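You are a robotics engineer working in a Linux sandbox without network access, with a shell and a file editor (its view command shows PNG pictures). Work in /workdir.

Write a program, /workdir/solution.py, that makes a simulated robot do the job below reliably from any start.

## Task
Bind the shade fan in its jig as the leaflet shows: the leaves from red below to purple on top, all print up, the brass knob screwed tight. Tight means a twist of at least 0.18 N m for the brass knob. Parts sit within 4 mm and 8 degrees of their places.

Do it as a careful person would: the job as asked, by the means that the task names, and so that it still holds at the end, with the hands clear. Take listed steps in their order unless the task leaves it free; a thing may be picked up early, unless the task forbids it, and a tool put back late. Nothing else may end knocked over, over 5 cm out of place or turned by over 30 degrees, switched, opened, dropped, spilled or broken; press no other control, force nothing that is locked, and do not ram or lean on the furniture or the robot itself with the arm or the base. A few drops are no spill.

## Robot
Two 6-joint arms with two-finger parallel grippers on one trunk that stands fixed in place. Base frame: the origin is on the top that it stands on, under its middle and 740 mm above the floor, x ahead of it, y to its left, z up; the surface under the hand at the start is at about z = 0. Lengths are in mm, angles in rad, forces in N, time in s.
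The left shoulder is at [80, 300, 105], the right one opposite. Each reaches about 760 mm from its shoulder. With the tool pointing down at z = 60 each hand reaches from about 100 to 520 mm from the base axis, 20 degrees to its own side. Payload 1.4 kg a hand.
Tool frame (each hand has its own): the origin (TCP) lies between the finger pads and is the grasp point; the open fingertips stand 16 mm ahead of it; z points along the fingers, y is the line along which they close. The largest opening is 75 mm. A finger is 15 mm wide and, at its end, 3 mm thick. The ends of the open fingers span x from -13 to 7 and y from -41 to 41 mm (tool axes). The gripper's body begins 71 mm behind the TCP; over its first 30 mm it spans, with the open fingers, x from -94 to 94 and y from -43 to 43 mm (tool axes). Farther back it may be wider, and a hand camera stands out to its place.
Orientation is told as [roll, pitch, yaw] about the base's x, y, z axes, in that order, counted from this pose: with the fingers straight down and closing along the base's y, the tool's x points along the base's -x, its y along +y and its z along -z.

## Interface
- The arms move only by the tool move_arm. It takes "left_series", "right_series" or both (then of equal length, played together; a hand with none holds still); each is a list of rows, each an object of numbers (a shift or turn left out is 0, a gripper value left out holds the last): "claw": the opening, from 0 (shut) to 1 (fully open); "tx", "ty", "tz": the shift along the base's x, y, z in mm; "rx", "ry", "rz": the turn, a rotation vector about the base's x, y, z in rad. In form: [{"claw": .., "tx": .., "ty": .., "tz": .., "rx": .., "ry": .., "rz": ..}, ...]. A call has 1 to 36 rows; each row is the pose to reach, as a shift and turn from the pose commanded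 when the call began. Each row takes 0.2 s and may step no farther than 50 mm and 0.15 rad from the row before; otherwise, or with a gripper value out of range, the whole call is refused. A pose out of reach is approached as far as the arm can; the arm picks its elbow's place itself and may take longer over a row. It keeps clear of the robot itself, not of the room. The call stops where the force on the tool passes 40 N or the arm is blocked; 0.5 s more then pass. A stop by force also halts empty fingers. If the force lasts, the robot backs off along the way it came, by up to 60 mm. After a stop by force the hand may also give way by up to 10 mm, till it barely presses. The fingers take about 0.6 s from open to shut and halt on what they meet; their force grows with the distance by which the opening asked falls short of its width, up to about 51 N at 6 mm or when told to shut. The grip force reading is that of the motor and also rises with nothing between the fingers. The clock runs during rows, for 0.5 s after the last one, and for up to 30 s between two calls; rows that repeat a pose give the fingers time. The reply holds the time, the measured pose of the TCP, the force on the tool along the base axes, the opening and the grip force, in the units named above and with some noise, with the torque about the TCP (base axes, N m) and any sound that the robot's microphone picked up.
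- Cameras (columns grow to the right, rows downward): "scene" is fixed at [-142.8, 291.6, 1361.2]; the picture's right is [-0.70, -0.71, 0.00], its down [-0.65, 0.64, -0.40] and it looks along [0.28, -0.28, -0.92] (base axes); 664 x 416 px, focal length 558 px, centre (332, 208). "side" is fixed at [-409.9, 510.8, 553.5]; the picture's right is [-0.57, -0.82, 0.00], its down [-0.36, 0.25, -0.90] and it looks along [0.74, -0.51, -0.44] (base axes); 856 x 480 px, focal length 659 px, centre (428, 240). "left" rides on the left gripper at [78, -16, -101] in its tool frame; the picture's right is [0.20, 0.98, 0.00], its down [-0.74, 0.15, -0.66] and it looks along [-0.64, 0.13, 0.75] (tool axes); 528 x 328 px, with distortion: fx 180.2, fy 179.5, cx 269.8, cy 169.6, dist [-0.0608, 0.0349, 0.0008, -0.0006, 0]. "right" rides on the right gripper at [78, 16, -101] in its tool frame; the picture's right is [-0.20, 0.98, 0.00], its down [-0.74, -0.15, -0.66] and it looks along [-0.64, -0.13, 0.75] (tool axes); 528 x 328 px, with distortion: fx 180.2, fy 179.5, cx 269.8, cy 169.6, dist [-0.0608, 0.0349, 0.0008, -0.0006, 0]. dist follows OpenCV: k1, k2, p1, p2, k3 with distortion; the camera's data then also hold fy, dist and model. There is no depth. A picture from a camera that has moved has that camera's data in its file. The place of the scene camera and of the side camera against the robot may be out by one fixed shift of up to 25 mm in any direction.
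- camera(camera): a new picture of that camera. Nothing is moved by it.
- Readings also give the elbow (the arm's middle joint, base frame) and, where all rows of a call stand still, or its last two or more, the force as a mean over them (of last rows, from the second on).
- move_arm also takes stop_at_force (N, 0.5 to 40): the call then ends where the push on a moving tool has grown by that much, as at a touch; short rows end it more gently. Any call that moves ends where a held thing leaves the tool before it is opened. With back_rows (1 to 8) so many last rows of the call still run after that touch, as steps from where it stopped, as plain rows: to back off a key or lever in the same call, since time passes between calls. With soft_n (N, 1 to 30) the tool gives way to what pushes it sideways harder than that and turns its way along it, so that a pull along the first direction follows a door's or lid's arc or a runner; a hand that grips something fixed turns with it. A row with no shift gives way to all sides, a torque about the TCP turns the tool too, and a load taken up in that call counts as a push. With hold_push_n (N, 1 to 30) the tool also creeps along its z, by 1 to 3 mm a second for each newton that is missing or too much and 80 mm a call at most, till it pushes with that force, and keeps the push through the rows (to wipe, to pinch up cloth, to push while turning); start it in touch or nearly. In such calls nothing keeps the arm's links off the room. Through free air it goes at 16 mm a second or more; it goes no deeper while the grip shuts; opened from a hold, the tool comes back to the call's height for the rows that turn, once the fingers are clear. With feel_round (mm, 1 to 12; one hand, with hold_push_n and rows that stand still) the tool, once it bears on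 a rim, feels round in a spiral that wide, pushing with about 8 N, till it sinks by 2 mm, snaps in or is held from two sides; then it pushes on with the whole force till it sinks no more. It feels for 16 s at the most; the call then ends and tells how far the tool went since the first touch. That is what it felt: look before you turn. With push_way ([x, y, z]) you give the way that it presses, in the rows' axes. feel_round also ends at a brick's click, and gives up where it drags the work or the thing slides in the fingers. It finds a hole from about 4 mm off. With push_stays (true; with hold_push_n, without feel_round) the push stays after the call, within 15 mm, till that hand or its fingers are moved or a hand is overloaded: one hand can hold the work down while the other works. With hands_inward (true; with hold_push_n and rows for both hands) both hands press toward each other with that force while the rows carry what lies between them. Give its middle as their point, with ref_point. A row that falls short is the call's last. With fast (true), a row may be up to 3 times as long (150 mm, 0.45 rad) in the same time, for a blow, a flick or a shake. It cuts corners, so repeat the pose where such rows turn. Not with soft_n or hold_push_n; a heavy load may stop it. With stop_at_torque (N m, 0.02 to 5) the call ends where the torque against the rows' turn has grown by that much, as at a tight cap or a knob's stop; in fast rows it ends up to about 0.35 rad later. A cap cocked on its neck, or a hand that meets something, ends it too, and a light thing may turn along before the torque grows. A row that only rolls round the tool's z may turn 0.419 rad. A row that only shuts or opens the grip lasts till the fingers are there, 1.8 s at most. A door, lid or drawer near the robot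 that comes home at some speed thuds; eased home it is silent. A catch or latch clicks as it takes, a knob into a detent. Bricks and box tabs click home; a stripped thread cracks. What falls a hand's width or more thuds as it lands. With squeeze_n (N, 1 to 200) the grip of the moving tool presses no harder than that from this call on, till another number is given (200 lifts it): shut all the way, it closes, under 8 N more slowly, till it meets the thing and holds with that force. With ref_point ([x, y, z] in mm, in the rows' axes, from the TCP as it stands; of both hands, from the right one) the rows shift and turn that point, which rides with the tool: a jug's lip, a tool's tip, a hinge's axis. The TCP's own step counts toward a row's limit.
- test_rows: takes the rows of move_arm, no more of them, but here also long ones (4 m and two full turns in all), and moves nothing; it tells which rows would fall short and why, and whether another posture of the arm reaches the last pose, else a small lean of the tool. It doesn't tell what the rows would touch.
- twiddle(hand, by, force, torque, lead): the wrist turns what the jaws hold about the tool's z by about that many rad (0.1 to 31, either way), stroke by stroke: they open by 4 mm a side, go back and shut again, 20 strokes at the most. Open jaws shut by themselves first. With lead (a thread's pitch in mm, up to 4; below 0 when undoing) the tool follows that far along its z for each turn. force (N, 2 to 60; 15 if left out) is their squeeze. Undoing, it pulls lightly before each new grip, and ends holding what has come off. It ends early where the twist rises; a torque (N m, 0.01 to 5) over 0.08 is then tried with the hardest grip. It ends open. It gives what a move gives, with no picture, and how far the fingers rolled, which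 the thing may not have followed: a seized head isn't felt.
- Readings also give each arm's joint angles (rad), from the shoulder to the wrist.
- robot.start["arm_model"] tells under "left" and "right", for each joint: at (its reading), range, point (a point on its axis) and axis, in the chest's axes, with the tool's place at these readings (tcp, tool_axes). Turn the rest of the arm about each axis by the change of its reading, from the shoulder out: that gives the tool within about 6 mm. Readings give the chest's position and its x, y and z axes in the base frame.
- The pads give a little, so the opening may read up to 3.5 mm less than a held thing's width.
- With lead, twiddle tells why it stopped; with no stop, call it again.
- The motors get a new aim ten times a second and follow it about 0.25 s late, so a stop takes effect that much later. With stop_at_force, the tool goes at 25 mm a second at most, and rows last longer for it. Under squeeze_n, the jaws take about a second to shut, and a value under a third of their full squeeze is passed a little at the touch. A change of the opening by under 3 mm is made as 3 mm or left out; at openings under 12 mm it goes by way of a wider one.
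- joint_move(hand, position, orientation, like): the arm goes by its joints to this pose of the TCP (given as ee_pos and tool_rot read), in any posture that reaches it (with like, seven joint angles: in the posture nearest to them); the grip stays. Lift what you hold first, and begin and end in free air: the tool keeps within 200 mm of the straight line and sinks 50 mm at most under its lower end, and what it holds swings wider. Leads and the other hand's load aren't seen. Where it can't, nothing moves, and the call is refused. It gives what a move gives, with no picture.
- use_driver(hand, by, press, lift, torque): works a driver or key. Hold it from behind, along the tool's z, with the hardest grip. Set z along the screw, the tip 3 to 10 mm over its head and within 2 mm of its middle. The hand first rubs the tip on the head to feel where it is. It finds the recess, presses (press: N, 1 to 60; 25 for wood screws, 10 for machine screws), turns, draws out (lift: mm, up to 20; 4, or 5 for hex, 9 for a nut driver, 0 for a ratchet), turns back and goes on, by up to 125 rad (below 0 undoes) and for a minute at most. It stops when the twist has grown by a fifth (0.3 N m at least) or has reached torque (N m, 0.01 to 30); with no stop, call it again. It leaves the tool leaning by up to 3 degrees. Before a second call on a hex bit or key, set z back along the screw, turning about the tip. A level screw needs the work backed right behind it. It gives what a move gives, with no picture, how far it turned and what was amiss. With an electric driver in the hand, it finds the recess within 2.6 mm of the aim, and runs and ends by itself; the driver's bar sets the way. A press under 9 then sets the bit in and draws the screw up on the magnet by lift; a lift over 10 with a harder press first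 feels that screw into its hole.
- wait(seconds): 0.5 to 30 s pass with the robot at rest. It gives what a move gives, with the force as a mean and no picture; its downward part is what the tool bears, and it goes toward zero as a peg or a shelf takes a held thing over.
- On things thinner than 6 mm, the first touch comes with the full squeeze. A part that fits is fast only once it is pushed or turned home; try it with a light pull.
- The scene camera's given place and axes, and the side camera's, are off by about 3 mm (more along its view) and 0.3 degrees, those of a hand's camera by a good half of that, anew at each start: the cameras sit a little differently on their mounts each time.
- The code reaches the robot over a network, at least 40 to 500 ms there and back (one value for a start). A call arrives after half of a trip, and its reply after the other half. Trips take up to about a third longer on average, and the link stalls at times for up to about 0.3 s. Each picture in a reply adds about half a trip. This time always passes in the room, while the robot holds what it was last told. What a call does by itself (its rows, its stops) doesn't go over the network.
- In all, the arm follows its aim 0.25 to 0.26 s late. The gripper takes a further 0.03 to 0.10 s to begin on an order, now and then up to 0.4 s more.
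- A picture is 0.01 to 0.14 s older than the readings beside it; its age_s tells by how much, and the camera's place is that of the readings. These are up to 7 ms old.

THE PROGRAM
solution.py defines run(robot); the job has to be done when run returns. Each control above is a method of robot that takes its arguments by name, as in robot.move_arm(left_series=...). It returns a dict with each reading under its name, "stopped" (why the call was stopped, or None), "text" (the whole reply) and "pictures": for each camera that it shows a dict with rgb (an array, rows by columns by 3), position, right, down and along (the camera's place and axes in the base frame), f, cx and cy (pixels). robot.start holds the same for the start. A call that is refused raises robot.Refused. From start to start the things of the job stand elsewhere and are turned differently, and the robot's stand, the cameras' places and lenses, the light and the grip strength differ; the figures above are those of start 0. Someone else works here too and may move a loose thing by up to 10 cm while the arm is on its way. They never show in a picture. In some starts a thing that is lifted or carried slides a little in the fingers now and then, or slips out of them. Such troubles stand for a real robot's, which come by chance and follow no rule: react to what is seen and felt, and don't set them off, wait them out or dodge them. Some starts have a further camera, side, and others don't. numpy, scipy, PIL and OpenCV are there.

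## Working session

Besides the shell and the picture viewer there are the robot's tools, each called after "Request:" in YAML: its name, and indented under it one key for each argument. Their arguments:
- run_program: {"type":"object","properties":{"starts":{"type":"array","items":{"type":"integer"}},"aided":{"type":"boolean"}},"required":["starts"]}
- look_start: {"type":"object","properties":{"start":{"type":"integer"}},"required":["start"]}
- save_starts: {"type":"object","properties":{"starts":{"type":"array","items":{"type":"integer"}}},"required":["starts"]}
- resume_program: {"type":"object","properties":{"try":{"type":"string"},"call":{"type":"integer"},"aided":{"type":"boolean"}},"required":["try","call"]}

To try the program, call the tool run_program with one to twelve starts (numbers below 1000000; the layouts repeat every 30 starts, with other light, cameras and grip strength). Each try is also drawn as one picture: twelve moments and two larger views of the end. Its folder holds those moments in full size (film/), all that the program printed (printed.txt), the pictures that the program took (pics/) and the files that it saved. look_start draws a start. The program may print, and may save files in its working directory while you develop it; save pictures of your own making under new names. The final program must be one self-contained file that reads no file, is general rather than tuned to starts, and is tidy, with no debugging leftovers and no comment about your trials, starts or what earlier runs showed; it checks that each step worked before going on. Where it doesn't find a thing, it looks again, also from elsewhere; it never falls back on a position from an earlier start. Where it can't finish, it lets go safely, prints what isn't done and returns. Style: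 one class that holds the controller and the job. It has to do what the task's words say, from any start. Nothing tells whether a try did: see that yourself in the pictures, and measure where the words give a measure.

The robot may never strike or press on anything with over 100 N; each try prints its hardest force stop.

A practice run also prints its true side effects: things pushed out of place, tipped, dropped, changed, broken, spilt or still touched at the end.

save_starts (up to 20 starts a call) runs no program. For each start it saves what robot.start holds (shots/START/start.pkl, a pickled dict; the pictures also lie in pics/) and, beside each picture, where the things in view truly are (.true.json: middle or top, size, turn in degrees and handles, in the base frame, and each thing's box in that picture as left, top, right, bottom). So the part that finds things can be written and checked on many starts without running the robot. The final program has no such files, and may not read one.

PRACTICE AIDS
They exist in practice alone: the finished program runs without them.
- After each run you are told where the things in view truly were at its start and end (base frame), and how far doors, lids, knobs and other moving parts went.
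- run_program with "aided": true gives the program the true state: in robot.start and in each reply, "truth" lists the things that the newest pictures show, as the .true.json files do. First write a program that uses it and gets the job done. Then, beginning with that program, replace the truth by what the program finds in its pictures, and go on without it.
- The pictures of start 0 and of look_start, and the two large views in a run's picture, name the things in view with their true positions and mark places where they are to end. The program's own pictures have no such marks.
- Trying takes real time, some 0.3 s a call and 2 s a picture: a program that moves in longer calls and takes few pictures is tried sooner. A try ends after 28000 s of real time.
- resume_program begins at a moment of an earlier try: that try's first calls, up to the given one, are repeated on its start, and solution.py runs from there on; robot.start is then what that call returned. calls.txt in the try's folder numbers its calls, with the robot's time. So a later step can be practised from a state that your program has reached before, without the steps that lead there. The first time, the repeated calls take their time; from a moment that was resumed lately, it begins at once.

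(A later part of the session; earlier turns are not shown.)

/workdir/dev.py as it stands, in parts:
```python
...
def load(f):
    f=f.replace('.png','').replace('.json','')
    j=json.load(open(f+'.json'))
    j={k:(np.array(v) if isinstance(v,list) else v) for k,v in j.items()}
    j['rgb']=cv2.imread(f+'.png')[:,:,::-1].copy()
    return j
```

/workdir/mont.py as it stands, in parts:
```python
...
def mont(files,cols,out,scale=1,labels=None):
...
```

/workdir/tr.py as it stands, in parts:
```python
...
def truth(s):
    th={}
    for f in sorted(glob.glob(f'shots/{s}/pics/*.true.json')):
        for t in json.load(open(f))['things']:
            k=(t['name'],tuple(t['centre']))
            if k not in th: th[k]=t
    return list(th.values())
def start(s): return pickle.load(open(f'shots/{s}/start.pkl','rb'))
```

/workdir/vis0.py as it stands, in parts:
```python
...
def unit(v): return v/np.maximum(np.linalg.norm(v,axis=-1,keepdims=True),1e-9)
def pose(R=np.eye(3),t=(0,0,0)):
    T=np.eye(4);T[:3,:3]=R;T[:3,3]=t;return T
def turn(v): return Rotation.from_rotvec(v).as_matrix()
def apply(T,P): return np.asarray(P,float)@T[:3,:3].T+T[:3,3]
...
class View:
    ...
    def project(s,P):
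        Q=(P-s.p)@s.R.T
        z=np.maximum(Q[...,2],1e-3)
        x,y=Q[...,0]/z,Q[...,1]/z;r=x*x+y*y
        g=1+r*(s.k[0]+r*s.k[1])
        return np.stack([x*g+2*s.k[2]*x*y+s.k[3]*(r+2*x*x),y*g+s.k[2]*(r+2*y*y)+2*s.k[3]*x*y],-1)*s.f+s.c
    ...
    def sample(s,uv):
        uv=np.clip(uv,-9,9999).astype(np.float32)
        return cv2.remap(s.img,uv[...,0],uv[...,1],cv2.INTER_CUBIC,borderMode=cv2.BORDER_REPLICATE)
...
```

View /workdir/start0/pics/000_scene.png

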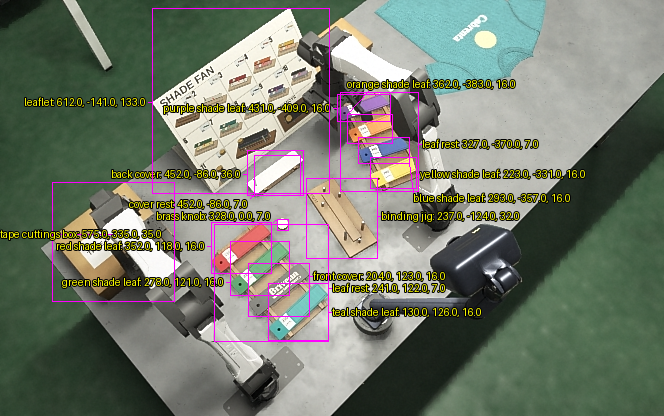

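View /workdir/start0/pics/000_side.png

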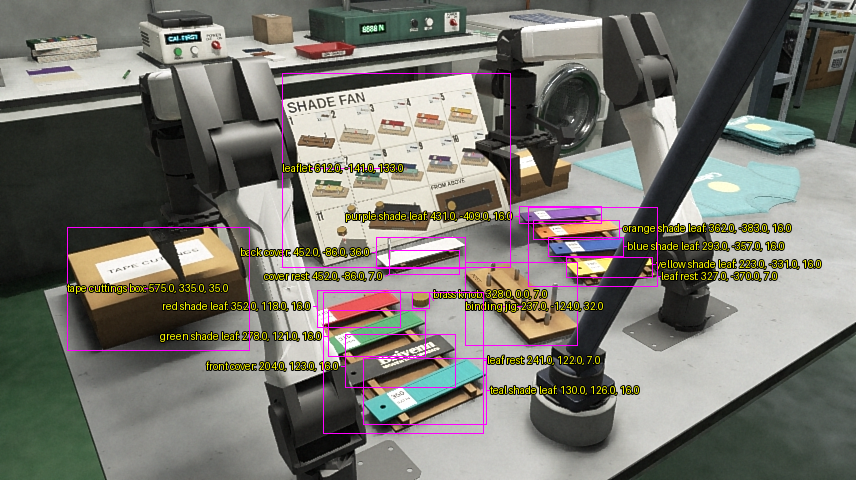

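```bash
cd /workdir; cat tr.py dev.py mont.py zoom.py feas.py; python3 -c "
from tr import *
t=truth(0)
for x in t: print(x)
" | head -40; ls runs runs/007_start1/pics | head -80
```

```text
import json,glob,pickle
def truth(s):
    th={}
    for f in sorted(glob.glob(f'shots/{s}/pics/*.true.json')):
        for t in json.load(open(f))['things']:
            k=(t['name'],tuple(t['centre']))
            if k not in th: th[k]=t
    return list(th.values())
def start(s): return pickle.load(open(f'shots/{s}/start.pkl','rb'))
import json,cv2,numpy as np,glob,pickle
def load(f):
    f=f.replace('.png','').replace('.json','')
    j=json.load(open(f+'.json'))
    j={k:(np.array(v) if isinstance(v,list) else v) for k,v in j.items()}
    j['rgb']=cv2.imread(f+'.png')[:,:,::-1].copy()
    return j
import cv2,numpy as np,sys
def mont(files,cols,out,scale=1,labels=None):
    ims=[cv2.imread(f) if isinstance(f,str) else f for f in files]
    ims=[cv2.resize(i,None,fx=scale,fy=scale,interpolation=cv2.INTER_CUBIC if scale>1 else cv2.INTER_AREA) if scale!=1 else i.copy() for i in ims]
    h=max(i.shape[0] for i in ims);w=max(i.shape[1] for i in ims)
    rows=(len(ims)+cols-1)//cols
    M=np.zeros((rows*h,cols*w,3),np.uint8)
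    for k,i in enumerate(ims):
        if labels: cv2.putText(i,str(labels[k]),(4,18),cv2.FONT_HERSHEY_SIMPLEX,0.6,(0,255,255),2)
        M[k//cols*h:k//cols*h+i.shape[0],k%cols*w:k%cols*w+i.shape[1]]=i
    cv2.imwrite(out,M)
import cv2,numpy as np
def zoom(f,x0,y0,x1,y1,sc,grid=10):
    im=cv2.imread(f) if isinstance(f,str) else f
    c=cv2.resize(im[y0:y1,x0:x1],None,fx=sc,fy=sc,interpolation=cv2.INTER_CUBIC)
    if grid:
        for x in range((x0//grid+1)*grid,x1,grid):
            u=int((x-x0+.5)*sc);cv2.line(c,(u,0),(u,6),(255,0,0),1)
            if x%(2*grid)==0: cv2.putText(c,str(x),(u-12,18),0,0.4,(255,0,0),1)
        for y in range((y0//grid+1)*grid,y1,grid):
            u=int((y-y0+.5)*sc);cv2.line(c,(0,u),(6,u),(255,0,0),1)
            if y%(2*grid)==0: cv2.putText(c,str(y),(8,u+4),0,0.4,(255,0,0),1)
    return c
from vis0 import *
exec(open('arm0.py').read())
from tr import *
def P(x,y,z,a): return pose(turn([0,0,np.radians(a)]),(x,y,z))
def grip(flip,tilt,gx):
    # flip=+1: camera on hole side. tilt>0: body leans toward hole
    R=turn([0,-np.radians(tilt),0])@turn([0,0,0 if flip>0 else np.pi])@DOWN
    return pose(R,np.array([gx,0,2])-R[:,2]*9)
for s in range(30):
    d=start(s);A={h:Arm(d['arm_model'][h],np.array([0,0,105.])) for h in('left','right')}
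    if s==0:
        for h,a in A.items():
            q=np.array([.3,.4,1.5,1.1,1.3,.7]);print(a.inverse(a.forward(q))-q,a.wrist)
    T={t['name']:t for t in truth(s)}
    j=T['binding jig'];line=f"{s:2d} J{j['centre'][:2]}{j['yaw']:5.0f} "
    for n in['back cover']+[c+' shade leaf' for c in'red orange yellow green teal blue purple'.split()]+['front cover']:
        t=T[n];L=P(*t['centre'][:2],14,t['yaw']);opts=[]
        for h,a in A.items():
            for flip in(1,-1):
                for tilt in range(-30,31,5):
                    G=grip(flip,tilt,-25)
                    Ts=[L@G,pose(t=(0,0,30))@L@G]+[P(*j['centre'][:2],z,j['yaw'])@pose(t=(sh,0,0))@G for z,sh in((20,0),(75,0),(75,30))]
                    if min(a.slack(a.inverse(x)) for x in Ts)>.07: opts.append((abs(tilt)+(20 if flip<0 else 0),h[0]+('N' if flip>0 else 'f')+str(tilt)))
        line+='%-7s'%(min(opts)[1] if opts else '---')
    print(line)
{'name': 'binding jig', 'centre': [237.0, -124.0, 32.0], 'size': [215.0, 85.0, 64.0], 'yaw': 168.0, 'tilt': 0, 'foot_top_z': [0.0, 64.0]}
{'name': 'back cover', 'centre': [452.0, -86.0, 36.0], 'size': [160.0, 42.0, 45.0], 'yaw': -94.0, 'tilt': 0, 'foot_top_z': [14.0, 59.0], 'box': [-291, 32, 22, 134]}
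{'name': 'red shade leaf', 'centre': [352.0, 118.0, 16.0], 'size': [160.0, 42.0, 4.0], 'yaw': -93.0, 'tilt': 0, 'foot_top_z': [14.0, 18.0], 'box': [-166, -112, 183, 78]}
{'name': 'orange shade leaf', 'centre': [362.0, -383.0, 16.0], 'size': [160.0, 42.0, 4.0], 'yaw': -110.0, 'tilt': 0, 'foot_top_z': [14.0, 18.0]}
{'name': 'yellow shade leaf', 'centre': [223.0, -331.0, 16.0], 'size': [160.0, 42.0, 4.0], 'yaw': -109.0, 'tilt': 0, 'foot_top_z': [14.0, 18.0]}
{'name': 'green shade leaf', 'centre': [278.0, 121.0, 16.0], 'size': [160.0, 42.0, 4.0], 'yaw': -91.0, 'tilt': 0, 'foot_top_z': [14.0, 18.0], 'box': [15, -102, 171, -32]}
{'name': 'teal shade leaf', 'centre': [130.0, 126.0, 16.0], 'size': [160.0, 42.0, 4.0], 'yaw': -90.0, 'tilt': 0, 'foot_top_z': [14.0, 18.0]}
{'name': 'blue shade leaf', 'centre': [293.0, -357.0, 16.0], 'size': [160.0, 42.0, 4.0], 'yaw': -114.0, 'tilt': 0, 'foot_top_z': [14.0, 18.0]}
{'name': 'purple shade leaf', 'centre': [431.0, -409.0, 16.0], 'size': [160.0, 42.0, 4.0], 'yaw': -112.0, 'tilt': 0, 'foot_top_z': [14.0, 18.0]}
{'name': 'front cover', 'centre': [204.0, 123.0, 16.0], 'size': [160.0, 42.0, 4.0], 'yaw': -94.0, 'tilt': 0, 'foot_top_z': [14.0, 18.0]}
{'name': 'brass knob', 'centre': [328.0, 0.0, 7.0], 'size': [28.0, 28.0, 13.0], 'yaw': -60.0, 'tilt': 0, 'foot_top_z': [0.0, 13.0], 'box': [-463, -283, -145, -72]}
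{'name': 'leaf rest', 'centre': [327.0, -370.0, 7.0], 'size': [130.0, 290.0, 14.0], 'yaw': -111.0, 'tilt': 0, 'foot_top_z': [0.0, 14.0]}
{'name': 'tape cuttings box', 'centre': [575.0, 335.0, 35.0], 'size': [220.0, 200.0, 70.0], 'yaw': -90.0, 'tilt': 0, 'foot_top_z': [0.0, 70.0], 'box': [205, 154, 376, 260]}
{'name': 'cover rest', 'centre': [452.0, -86.0, 7.0], 'size': [130.0, 50.0, 14.0], 'yaw': -94.0, 'tilt': 0, 'foot_top_z': [0.0, 14.0], 'box': [-298, 15, 22, 130]}
{'name': 'leaf rest', 'centre': [241.0, 122.0, 7.0], 'size': [130.0, 290.0, 14.0], 'yaw': -92.0, 'tilt': 0, 'foot_top_z': [0.0, 14.0], 'box': [-134, -155, 175, 83]}
{'name': 'leaflet', 'centre': [612.0, -141.0, 133.0], 'size': [420.0, 193.0, 265.0], 'yaw': -91.0, 'tilt': 0, 'foot_top_z': [0.0, 265.0], 'box': [-464, 113, 134, 625]}
runs:
003_start1
004_start0
005_start0
006_start1
006_start14
006_start20
007_start1
007_start17

runs/007_start1/pics:
000_left.json
000_left.png
000_right.json
000_right.png
000_scene.json
000_scene.png
000_side.json
000_side.png
004_right.json
004_right.png
005_left.json
005_left.png
009_right.json
009_right.png
010_left.json
010_left.png
013_right.json
013_right.png
014_left.json
014_left.png
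018_right.json
018_right.png
019_left.json
019_left.png
022_right.json
022_right.png
023_left.json
023_left.png
027_right.json
027_right.png
028_left.json
028_left.png
```

```bash
cd /workdir; python3 -c "
from mont import mont
import cv2
fs=['runs/007_start1/pics/%03d_right.png'%i for i in (4,9,13,18,22)]+['runs/007_start1/pics/014_left.png']
ims=[cv2.imread(f)[100:300,160:400] for f in fs]
mont(ims,3,'v/fing.png',2.2,labels=[75,56,42,28,10,'L42'])
"; sed -n 176,192p solution.py
```

```text
def run(robot):
    c=Ctl(robot);h='right';a=c.arm[h]
    T=pose(turn([0,0,1.57])@DOWN,(300,-100,125))
    c.call('joint_move',hand=h,position=[300,-100,125],orientation=[0,0,1.57]);qc=c.aim[h]=a.inverse(T)
    for w in (75,56,42,28,10,75):
        c.play(h,[qc]*3,claw=w);c.play('left',[c.aim['left']]*3,claw=w);c.log(w,c.last['right_grip_width'],c.last['left_grip_width']);c.pic(h);c.pic('left')
    d=np.array([6,11,10,7,7,8])*1e-3*[1,1,-1,1,1,1]
    rng=np.random.default_rng(1);rec=[]
    pats={}
    for n,a0,a1,w in((12,2,.6,1),(12,3,1,1),(12,4,1,1),(24,3,1,1),(6,3,1,1),(8,2,.6,2),(24,2,.6,1)):
        pats[(n,a0,a1,w)]=np.repeat(np.linspace(a0,a1,n)*(-1.)**np.arange(n),w)
    for rep in range(10):
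        for k,p in pats.items():
            t=qc+rng.uniform(-.012,.012,6);q0=c.q(h)
            c.play(h,[t+d*x for x in p]+[t])
            rec.append((k,t,q0,c.q(h)))
    pickle.dump(rec,open('rec.pkl','wb'))
```

View /workdir/v/fing.png

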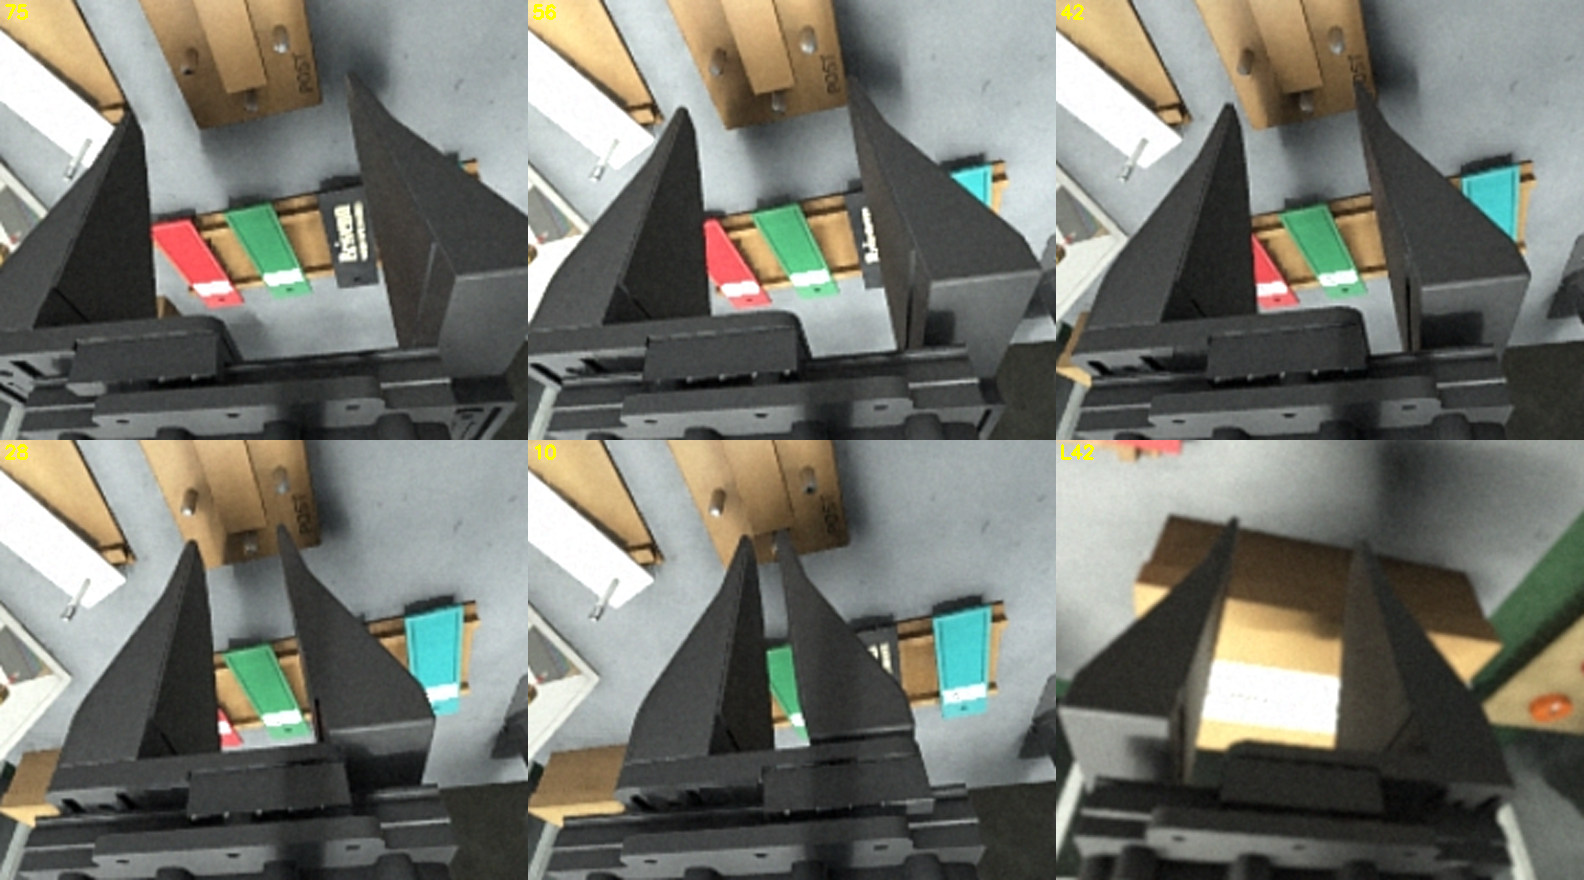

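```bash
cd /workdir; cat > fing.py <<'E'
from vis0 import *
from dev import load
from mont import mont
import json
print({k:v for k,v in json.load(open('runs/007_start1/pics/013_right.json')).items()})
def cam(h):
    s=1 if h=='right' else -1
    return dict(position=[78,16*s,-101],right=[-.2*s,.98,0],down=[-.74,-.15*s,-.66],along=[-.64,-.13*s,.75])
F=np.array([(2,0,17),(-5,0,17),(2,3,17),(-5,3,17),(-22,0,-50),(20,0,-50),(20,22,-50),(-22,22,-50),(24,0,-66),(24,22,-66),(-24,0,-66),(-24,22,-66)],float)
ims=[]
for st in (1,17):
  for i,w,h in((4,75,'right'),(13,42,'right'),(22,10,'right'),(14,42,'left')):
    p=load(f'runs/007_start{st}/pics/{i:03d}_{h}');p.update(cam(h));v=View(p)
    im=cv2.resize(cv2.convertScaleAbs(p['rgb'][100:300,160:400,::-1],alpha=1.5),None,fx=1.7,fy=1.7,interpolation=cv2.INTER_CUBIC)
    for s in(1,-1):
        u=(v.project((F+(0,w/2,0))*(1,s,1))-(160,100)+.5)*1.7-.5
        cv2.polylines(im,[cv2.convexHull(np.round(u).astype(np.int32))],True,(0,255,0),1)
    ims.append(im)
mont(ims,4,'v/fing.png')
E
python3 fing.py; head -30 runs/007_start1/log.txt
```

```text
{'position': [284.5, -175.9, 222.7], 'right': [-0.9777, 0.2095, 0.0123], 'down': [0.1654, 0.7337, 0.6591], 'along': [0.129, 0.6464, -0.752], 'f': 180.2, 'cx': 269.8, 'cy': 169.6, 'fy': 179.5, 'dist': [-0.0608, 0.0349, 0.0008, -0.0006, 0], 'model': 'radial', 'age_s': 0.093}
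3 3.7 75 75.0 75.0
7 6.7 56 56.1 56.1
11 9.7 42 42.0 42.0
15 12.7 28 27.9 27.9
19 15.7 10 10.1 10.1
23 19.1 75 75.0 74.8Traceback (most recent call last):
  File "/workdir/fing.py", line 13, in <module>
    p=load(f'runs/007_start{st}/pics/{i:03d}_{h}');p.update(cam(h));v=View(p)
  File "/workdir/dev.py", line 4, in load
    j=json.load(open(f+'.json'))
                ~~~~^^^^^^^^^^^
FileNotFoundError: [Errno 2] No such file or directory: 'runs/007_start17/pics/022_right.json'
```

View /workdir/v/fing.png

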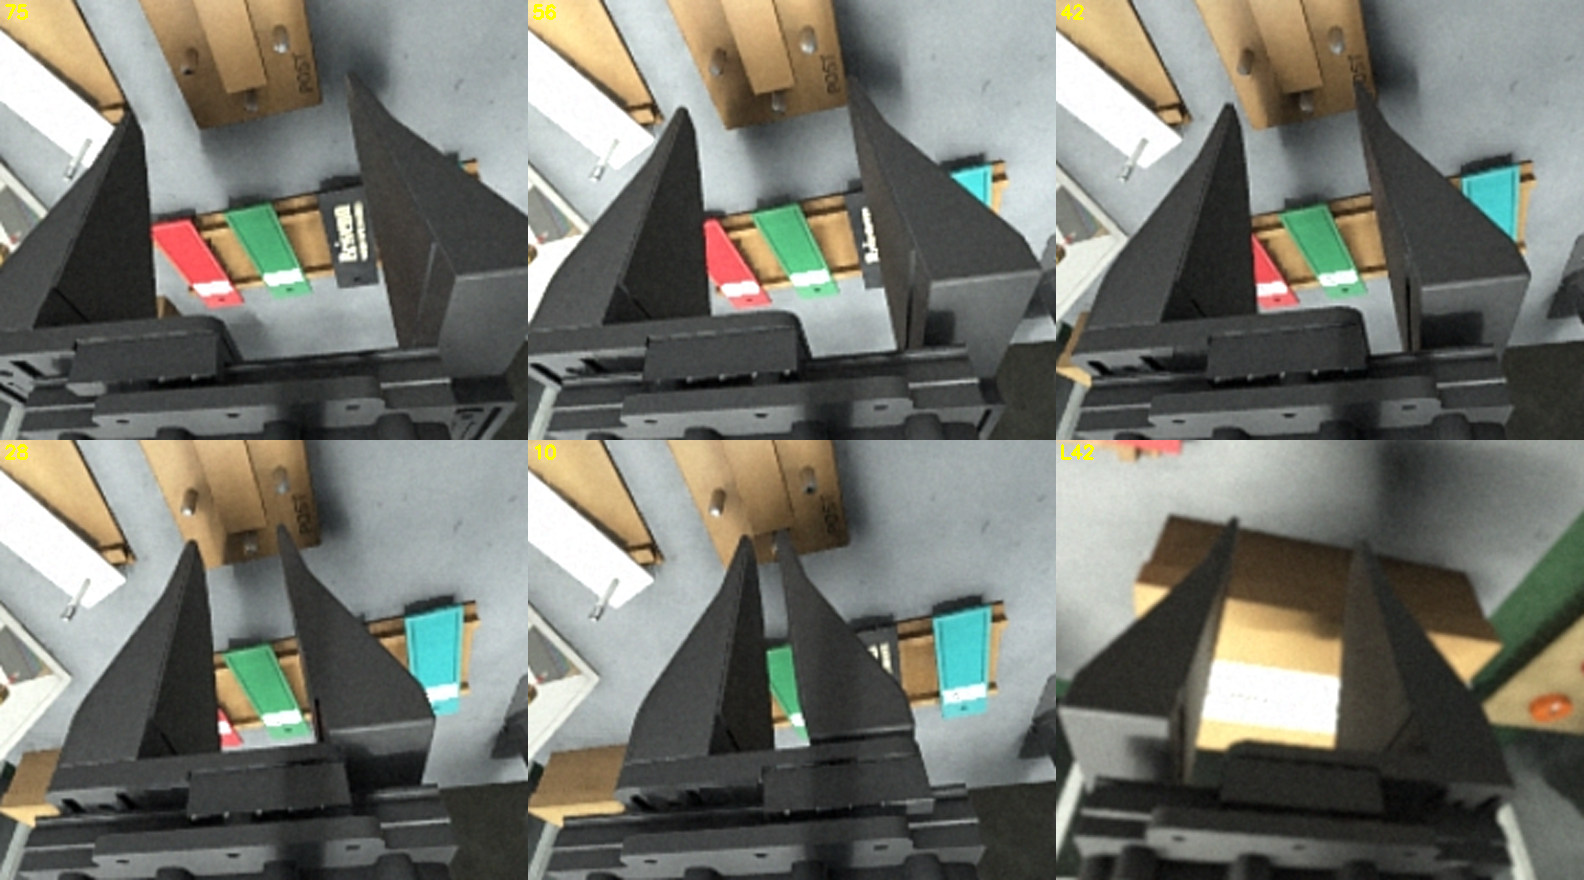

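```bash
cd /workdir; cat > fing.py <<'E'
from vis0 import *
from dev import load
from mont import mont
from scipy.optimize import least_squares
import glob
def cam(h):
    s=1 if h=='right' else -1
    return dict(position=[78,16*s,-101],right=[-.2*s,.98,0],down=[-.74,-.15*s,-.66],along=[-.64,-.13*s,.75])
p=load('runs/007_start1/pics/004_right');p.update(cam('right'));v=View(p)
def px(x,y,k): return np.array([(x-528*(k%3)+.5)/2.2-.5+160,(y-440*(k//3)+.5)/2.2-.5+100])
W=[75,56,42,28,10]
for name,s,pts in[('tip+',1,[(351,74),(852,78),(1357,82),(281,525),(779,533)]),('tip-',-1,[(131,108),(683,106),(1230,103),(193,541),(745,537)]),
  ('knee+',1,[None,(1037,268),(1528,272),(434,716),(914,724)]),('in+',1,[(456,280),(930,283),(1420,287),(328,728),None]),('knee-',-1,[None,(566,265),(1117,258),(78,692),(637,716)]),('inner-',-1,[(157,318),(707,310),(1258,310),(220,745),(772,745)])]:
    f=lambda P:np.concatenate([v.project(P+(0,s*W[k]/2,0))-px(*q,k) for k,q in enumerate(pts) if q])
    r=least_squares(f,np.zeros(3));print(name,r.x.round(1),np.abs(r.fun).max().round(1))
F=np.array([(3,0,17),(-3,0,17),(3,3,17),(-3,3,17),(-18,0,-40),(22,0,-40),(22,22,-40),(-18,22,-40),(30,0,-60),(30,24,-60),(-22,0,-60),(-22,22,-60)],float)
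ims=[]
for st in (1,17):
  fs=sorted(glob.glob(f'runs/007_start{st}/pics/0*_[rl]*.png'))[2:]
  for i,w,h in((0,75,'right'),(4,42,'right'),(8,10,'right'),(5,42,'left')):
    p=load(fs[i]);p.update(cam(h));v=View(p)
    im=cv2.resize(cv2.convertScaleAbs(p['rgb'][100:300,160:400,::-1],alpha=1.5),None,fx=1.7,fy=1.7,interpolation=cv2.INTER_CUBIC)
    for s in(1,-1):
        u=(v.project((F+(0,w/2,0))*(1,s,1))-(160,100)+.5)*1.7-.5
        cv2.polylines(im,[cv2.convexHull(np.round(u).astype(np.int32))],True,(0,255,0),1)
    ims.append(im)
mont(ims,4,'v/fing.png')
E
python3 fing.py
```

```text
tip+ [ 8.7  0.7 10.2] 1.0
tip- [ 3.9 -2.9 18.8] 1.2
knee+ [  4.5  24.9 -60.2] 0.7
in+ [  6.9   4.4 -62. ] 1.5
knee- [-14.6 -39.4 -32.4] 7.8
inner- [-49.8  -3.7 -32.9] 1.9
```

View /workdir/v/fing.png

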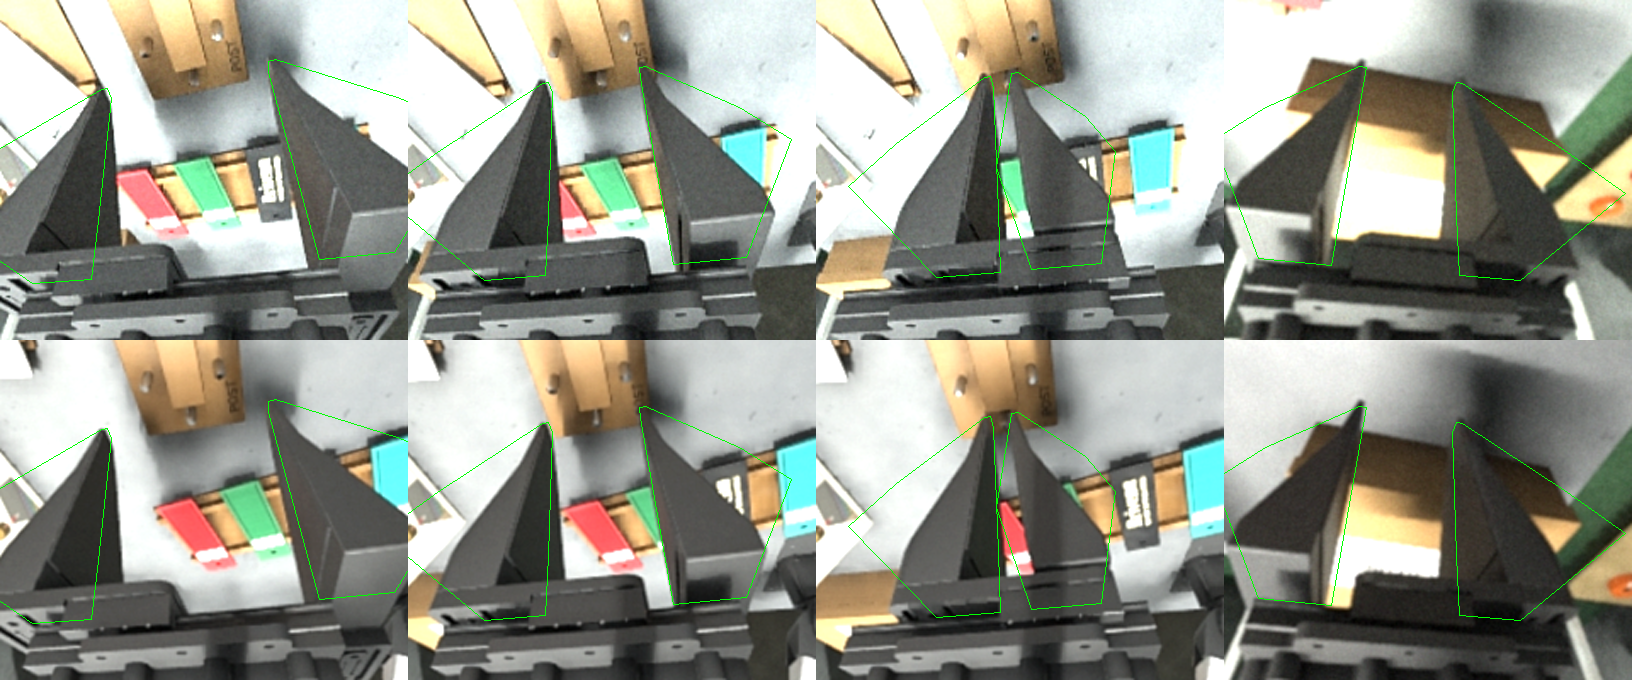

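```bash
cd /workdir; cat > t1.py <<'E'
from vis0 import *
from tr import *
from mont import mont
DOWN=np.diag([-1.,1,-1])
L=[]
for s in range(30):
    d=start(s)
    if 'side' not in d['pictures']: continue
    v=View(d['pictures']['side'])
    for h in('left','right'):
        T=pose(Rotation.from_euler('xyz',d[h+'_tool_rot']).as_matrix()@DOWN,d[h+'_ee_pos'])
        r=T[:3,3]-v.p;u=v.project(T[:3,3])
        if 60<u[0]<800 and 100<u[1]<440: L.append((abs(unit(r)@T[:3,1])/np.linalg.norm(r)*1000,s,h,u,np.linalg.norm(r),abs(unit(r)@T[:3,1]),T))
L.sort(key=lambda x:-x[0]);ims=[]
for x in L[:6]:
    print(x[:6]);v=View(start(x[1])['pictures']['side']);T=x[6]
    X,Z=np.meshgrid(np.arange(-130,130,.5),np.arange(-180,50,.5));sy=np.sign((v.p-T[:3,3])@T[:3,1])*38
    im=v.sample(v.project(apply(T,np.stack([X,0*X+sy,Z],-1))));im=(255*(np.clip(im,0,255)/255)**.6).astype(np.uint8)[:,:,::-1].copy()
    for a in range(-120,121,20):
        for b in range(-164,50,20): cv2.circle(im,(int((a+130)*2),int((b+180)*2)),1 if a else 2,(0,0,255),-1)
    ims.append(im)
mont(ims,3,'v/a.png')
E
python3 t1.py
```

```text
(np.float64(1.322880975564534), 10, 'right', array([522.42092584, 244.67253854]), np.float64(709.3110883103407), np.float64(0.9383341444827249))
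(np.float64(1.302880615869428), 7, 'right', array([553.68817688, 254.78829009]), np.float64(735.5466402615133), np.float64(0.9583294596646089))
(np.float64(1.1861396757579101), 19, 'right', array([544.04372587, 268.54224711]), np.float64(709.4648546615964), np.float64(0.8415244126699387))
(np.float64(1.1482106939634809), 28, 'right', array([519.5991402 , 252.97767145]), np.float64(719.129515456013), np.float64(0.8257121999913704))
(np.float64(0.9743452762051734), 17, 'right', array([590.61093768, 244.63445664]), np.float64(801.539250442547), np.float64(0.780975982361731))
(np.float64(0.9426003459541659), 12, 'right', array([596.83883821, 253.36222789]), np.float64(815.3284062265952), np.float64(0.7685288377754473))
```

View /workdir/v/a.png

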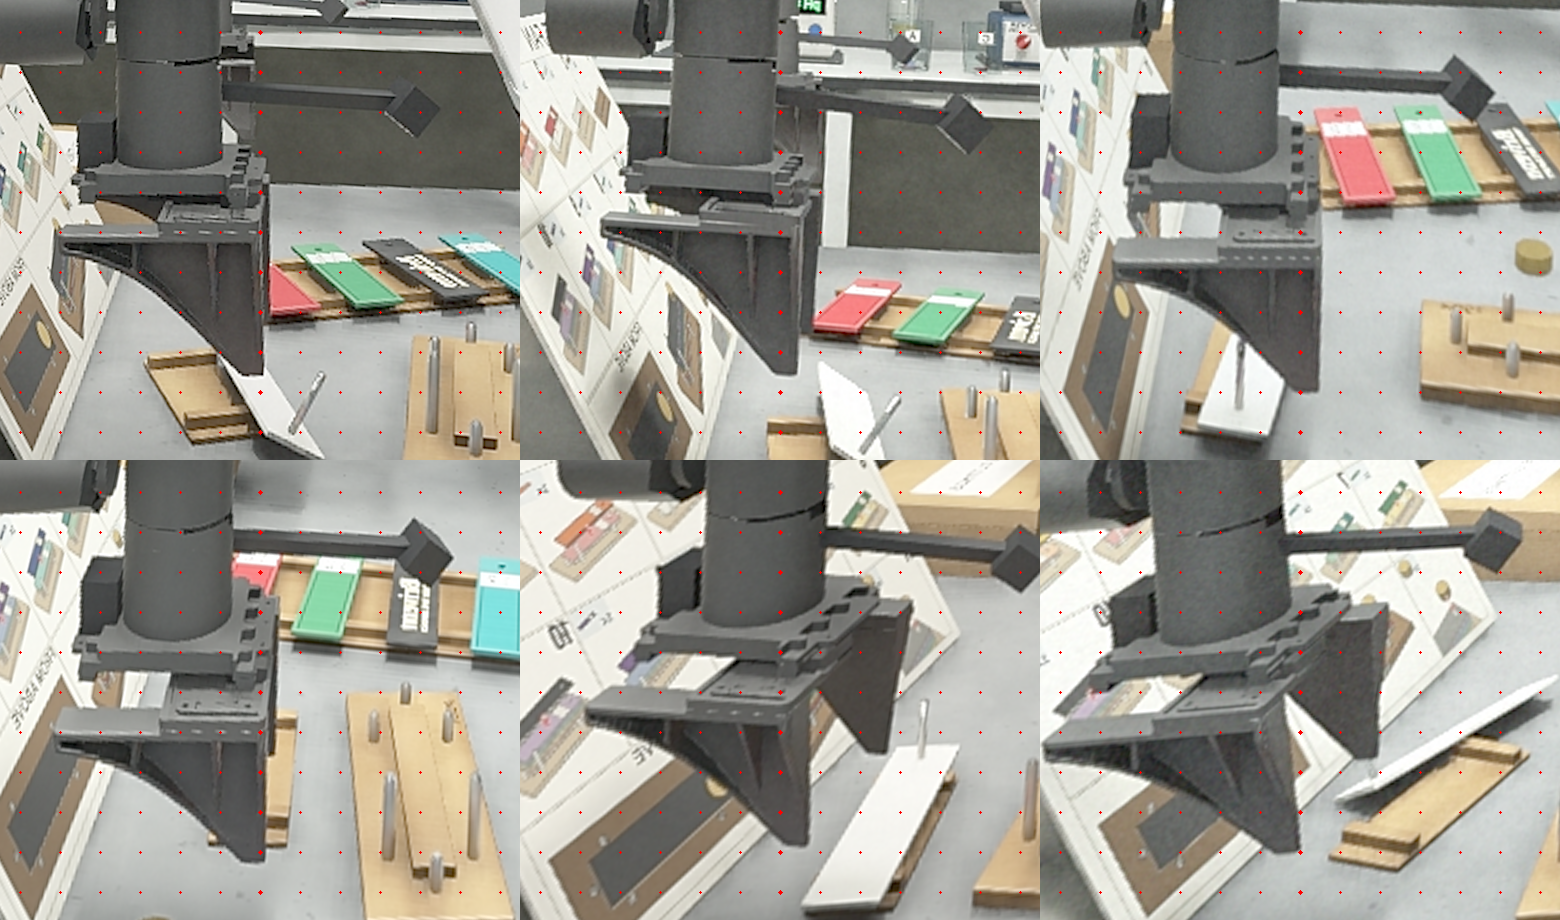

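```bash
cd /workdir
cat > t2.py <<'E'
from vis0 import *
from tr import *
from mont import mont
# scene camera shift check + top-down maps
ims=[]
for s in (0,1,3,7,9,12):
    d=start(s);v=View(d['pictures']['scene'])
    X,Y=np.meshgrid(np.arange(620,-40,-2.5),np.arange(600,-620,-2.5),indexing='ij')
    im=v.sample(v.project(np.stack([X,Y,0*X+18],-1)));im=np.clip(im,0,255).astype(np.uint8)[:,:,::-1].copy()
    for t in truth(s):
        if 'rest' in t['name'] or t['size'][2]>65: continue
        T=pose(turn([0,0,np.radians(t['yaw'])]),t['centre']);a,b=t['size'][0]/2,t['size'][1]/2
        p=apply(T,[(a,b,0),(-a,b,0),(-a,-b,0),(a,-b,0)])
        for q in p: cv2.circle(im,(int(round((600-q[1])/2.5)),int(round((620-q[0])/2.5))),1,(255,0,255),-1)
    ims.append(im)
mont(ims,2,'v/a.png',1.6)
E
python3 t2.py
```

```text
Traceback (most recent call last):
  File "/workdir/t2.py", line 11, in <module>
    if 'rest' in t['name'] or t['size'][2]>65: continue
                              ~^^^^^^^^
KeyError: 'size'
```

View /workdir/v/a.png

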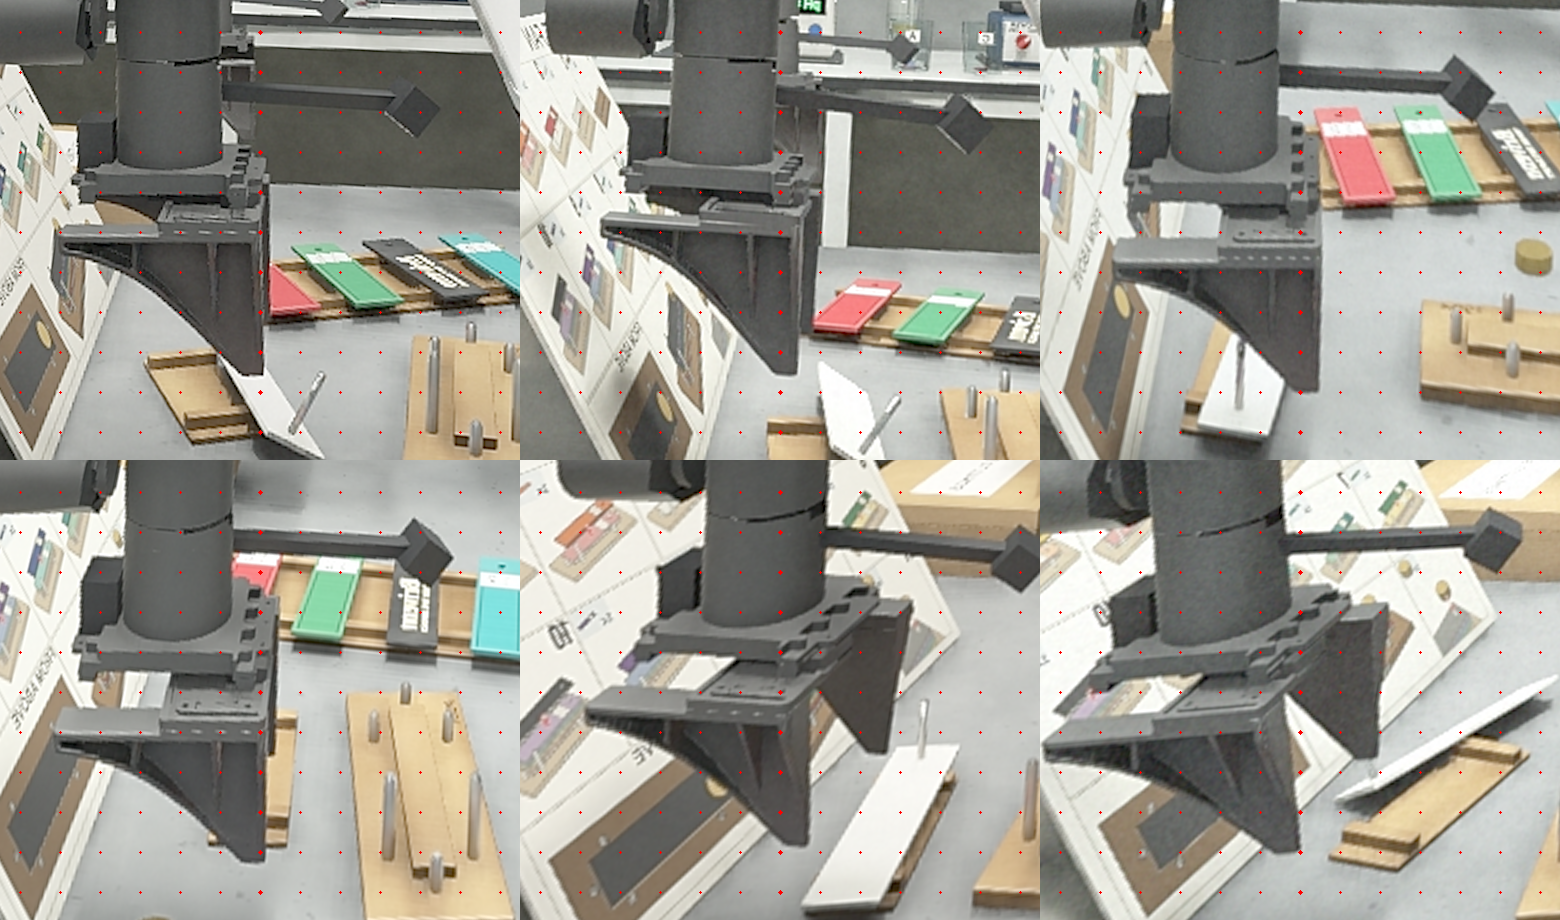

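```bash
cd /workdir; rm -f v/a.png; sed -i "s/if 'rest' in t\['name'\] or t\['size'\]\[2\]>65: continue/if 'rest' in t['name'] or t.get('size',[0,0,99])[2]>65: continue/" t2.py; python3 t2.py; python3 -c "
from tr import *
for s in range(30):
    t=[x for x in truth(s) if x['name']=='back cover'][0];print(s,t['centre'],t.get('yaw'),t.get('tilt'),t.get('foot_top_z'),end=' | ')
print({x['name'] for s in range(30) for x in truth(s)})"
```

```text
0 [452.0, -86.0, 36.0] -94.0 0 [14.0, 59.0] | 1 [445.0, -90.0, 32.0] -66.0 7 [0.0, 63.0] | 2 [475.0, -215.0, 29.0] -93.0 21 [0.0, 57.0] | 3 [448.0, -237.0, 29.0] -112.0 25 [0.0, 59.0] | 4 [451.0, -87.0, 35.0] -100.0 18 [0.0, 70.0] | 5 [182.0, -127.0, 22.0] 53.0 0 [0.0, 45.0] | 6 [466.0, -165.0, 22.0] 89.0 0 [0.0, 45.0] | 7 [350.0, -130.0, 30.0] 86.0 33 [0.0, 61.0] | 8 [415.0, -291.0, 36.0] 66.0 10 [0.0, 72.0] | 9 [246.0, 294.0, 22.0] -7.0 0 [0.0, 45.0] | 10 [378.0, -131.0, 30.0] 76.0 30 [0.0, 60.0] | 11 [162.0, -52.0, 22.0] 68.0 0 [0.0, 45.0] | 12 [451.0, -57.0, 30.0] 112.0 27 [0.0, 59.0] | 13 [454.0, 350.0, 29.0] -81.0 23 [0.0, 58.0] | 14 [156.0, -67.0, 22.0] -102.0 0 [0.0, 45.0] | 15 [448.0, 468.0, 30.0] 98.0 29 [0.0, 60.0] | 16 [428.0, -113.0, 36.0] -104.0 0 [14.0, 59.0] | 17 [424.0, -170.0, 36.0] -98.0 0 [14.0, 59.0] | 18 [446.0, -50.0, 34.0] 67.0 13 [0.0, 68.0] | 19 [421.0, -166.0, 36.0] 101.0 0 [14.0, 59.0] | 20 [406.0, -194.0, 36.0] -84.0 0 [14.0, 59.0] | 21 [469.0, 295.0, 22.0] -84.0 0 [0.0, 45.0] | 22 [164.0, -255.0, 22.0] -87.0 0 [0.0, 45.0] | 23 [443.0, -284.0, 35.0] 115.0 9 [0.0, 70.0] | 24 [431.0, 283.0, 37.0] 88.0 11 [0.0, 75.0] | 25 [439.0, -202.0, 34.0] 77.0 8 [0.0, 68.0] | 26 [400.0, -261.0, 28.0] -168.0 21 [0.0, 57.0] | 27 [420.0, -33.0, 25.0] 91.0 7 [0.0, 50.0] | 28 [201.0, -187.0, 22.0] -86.0 0 [0.0, 45.0] | 29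 [436.0, 377.0, 36.0] -68.0 0 [14.0, 59.0] | {'brass knob', 'yellow shade leaf', 'orange shade leaf', 'teal shade leaf', 'front cover', 'tape cuttings box', 'blue shade leaf', 'green shade leaf', 'leaf rest', 'dye lot cards box', 'purple shade leaf', 'binding jig', 'back cover', 'cover rest', 'teal t-shirt', 'red shade leaf', 'leaflet'}
```

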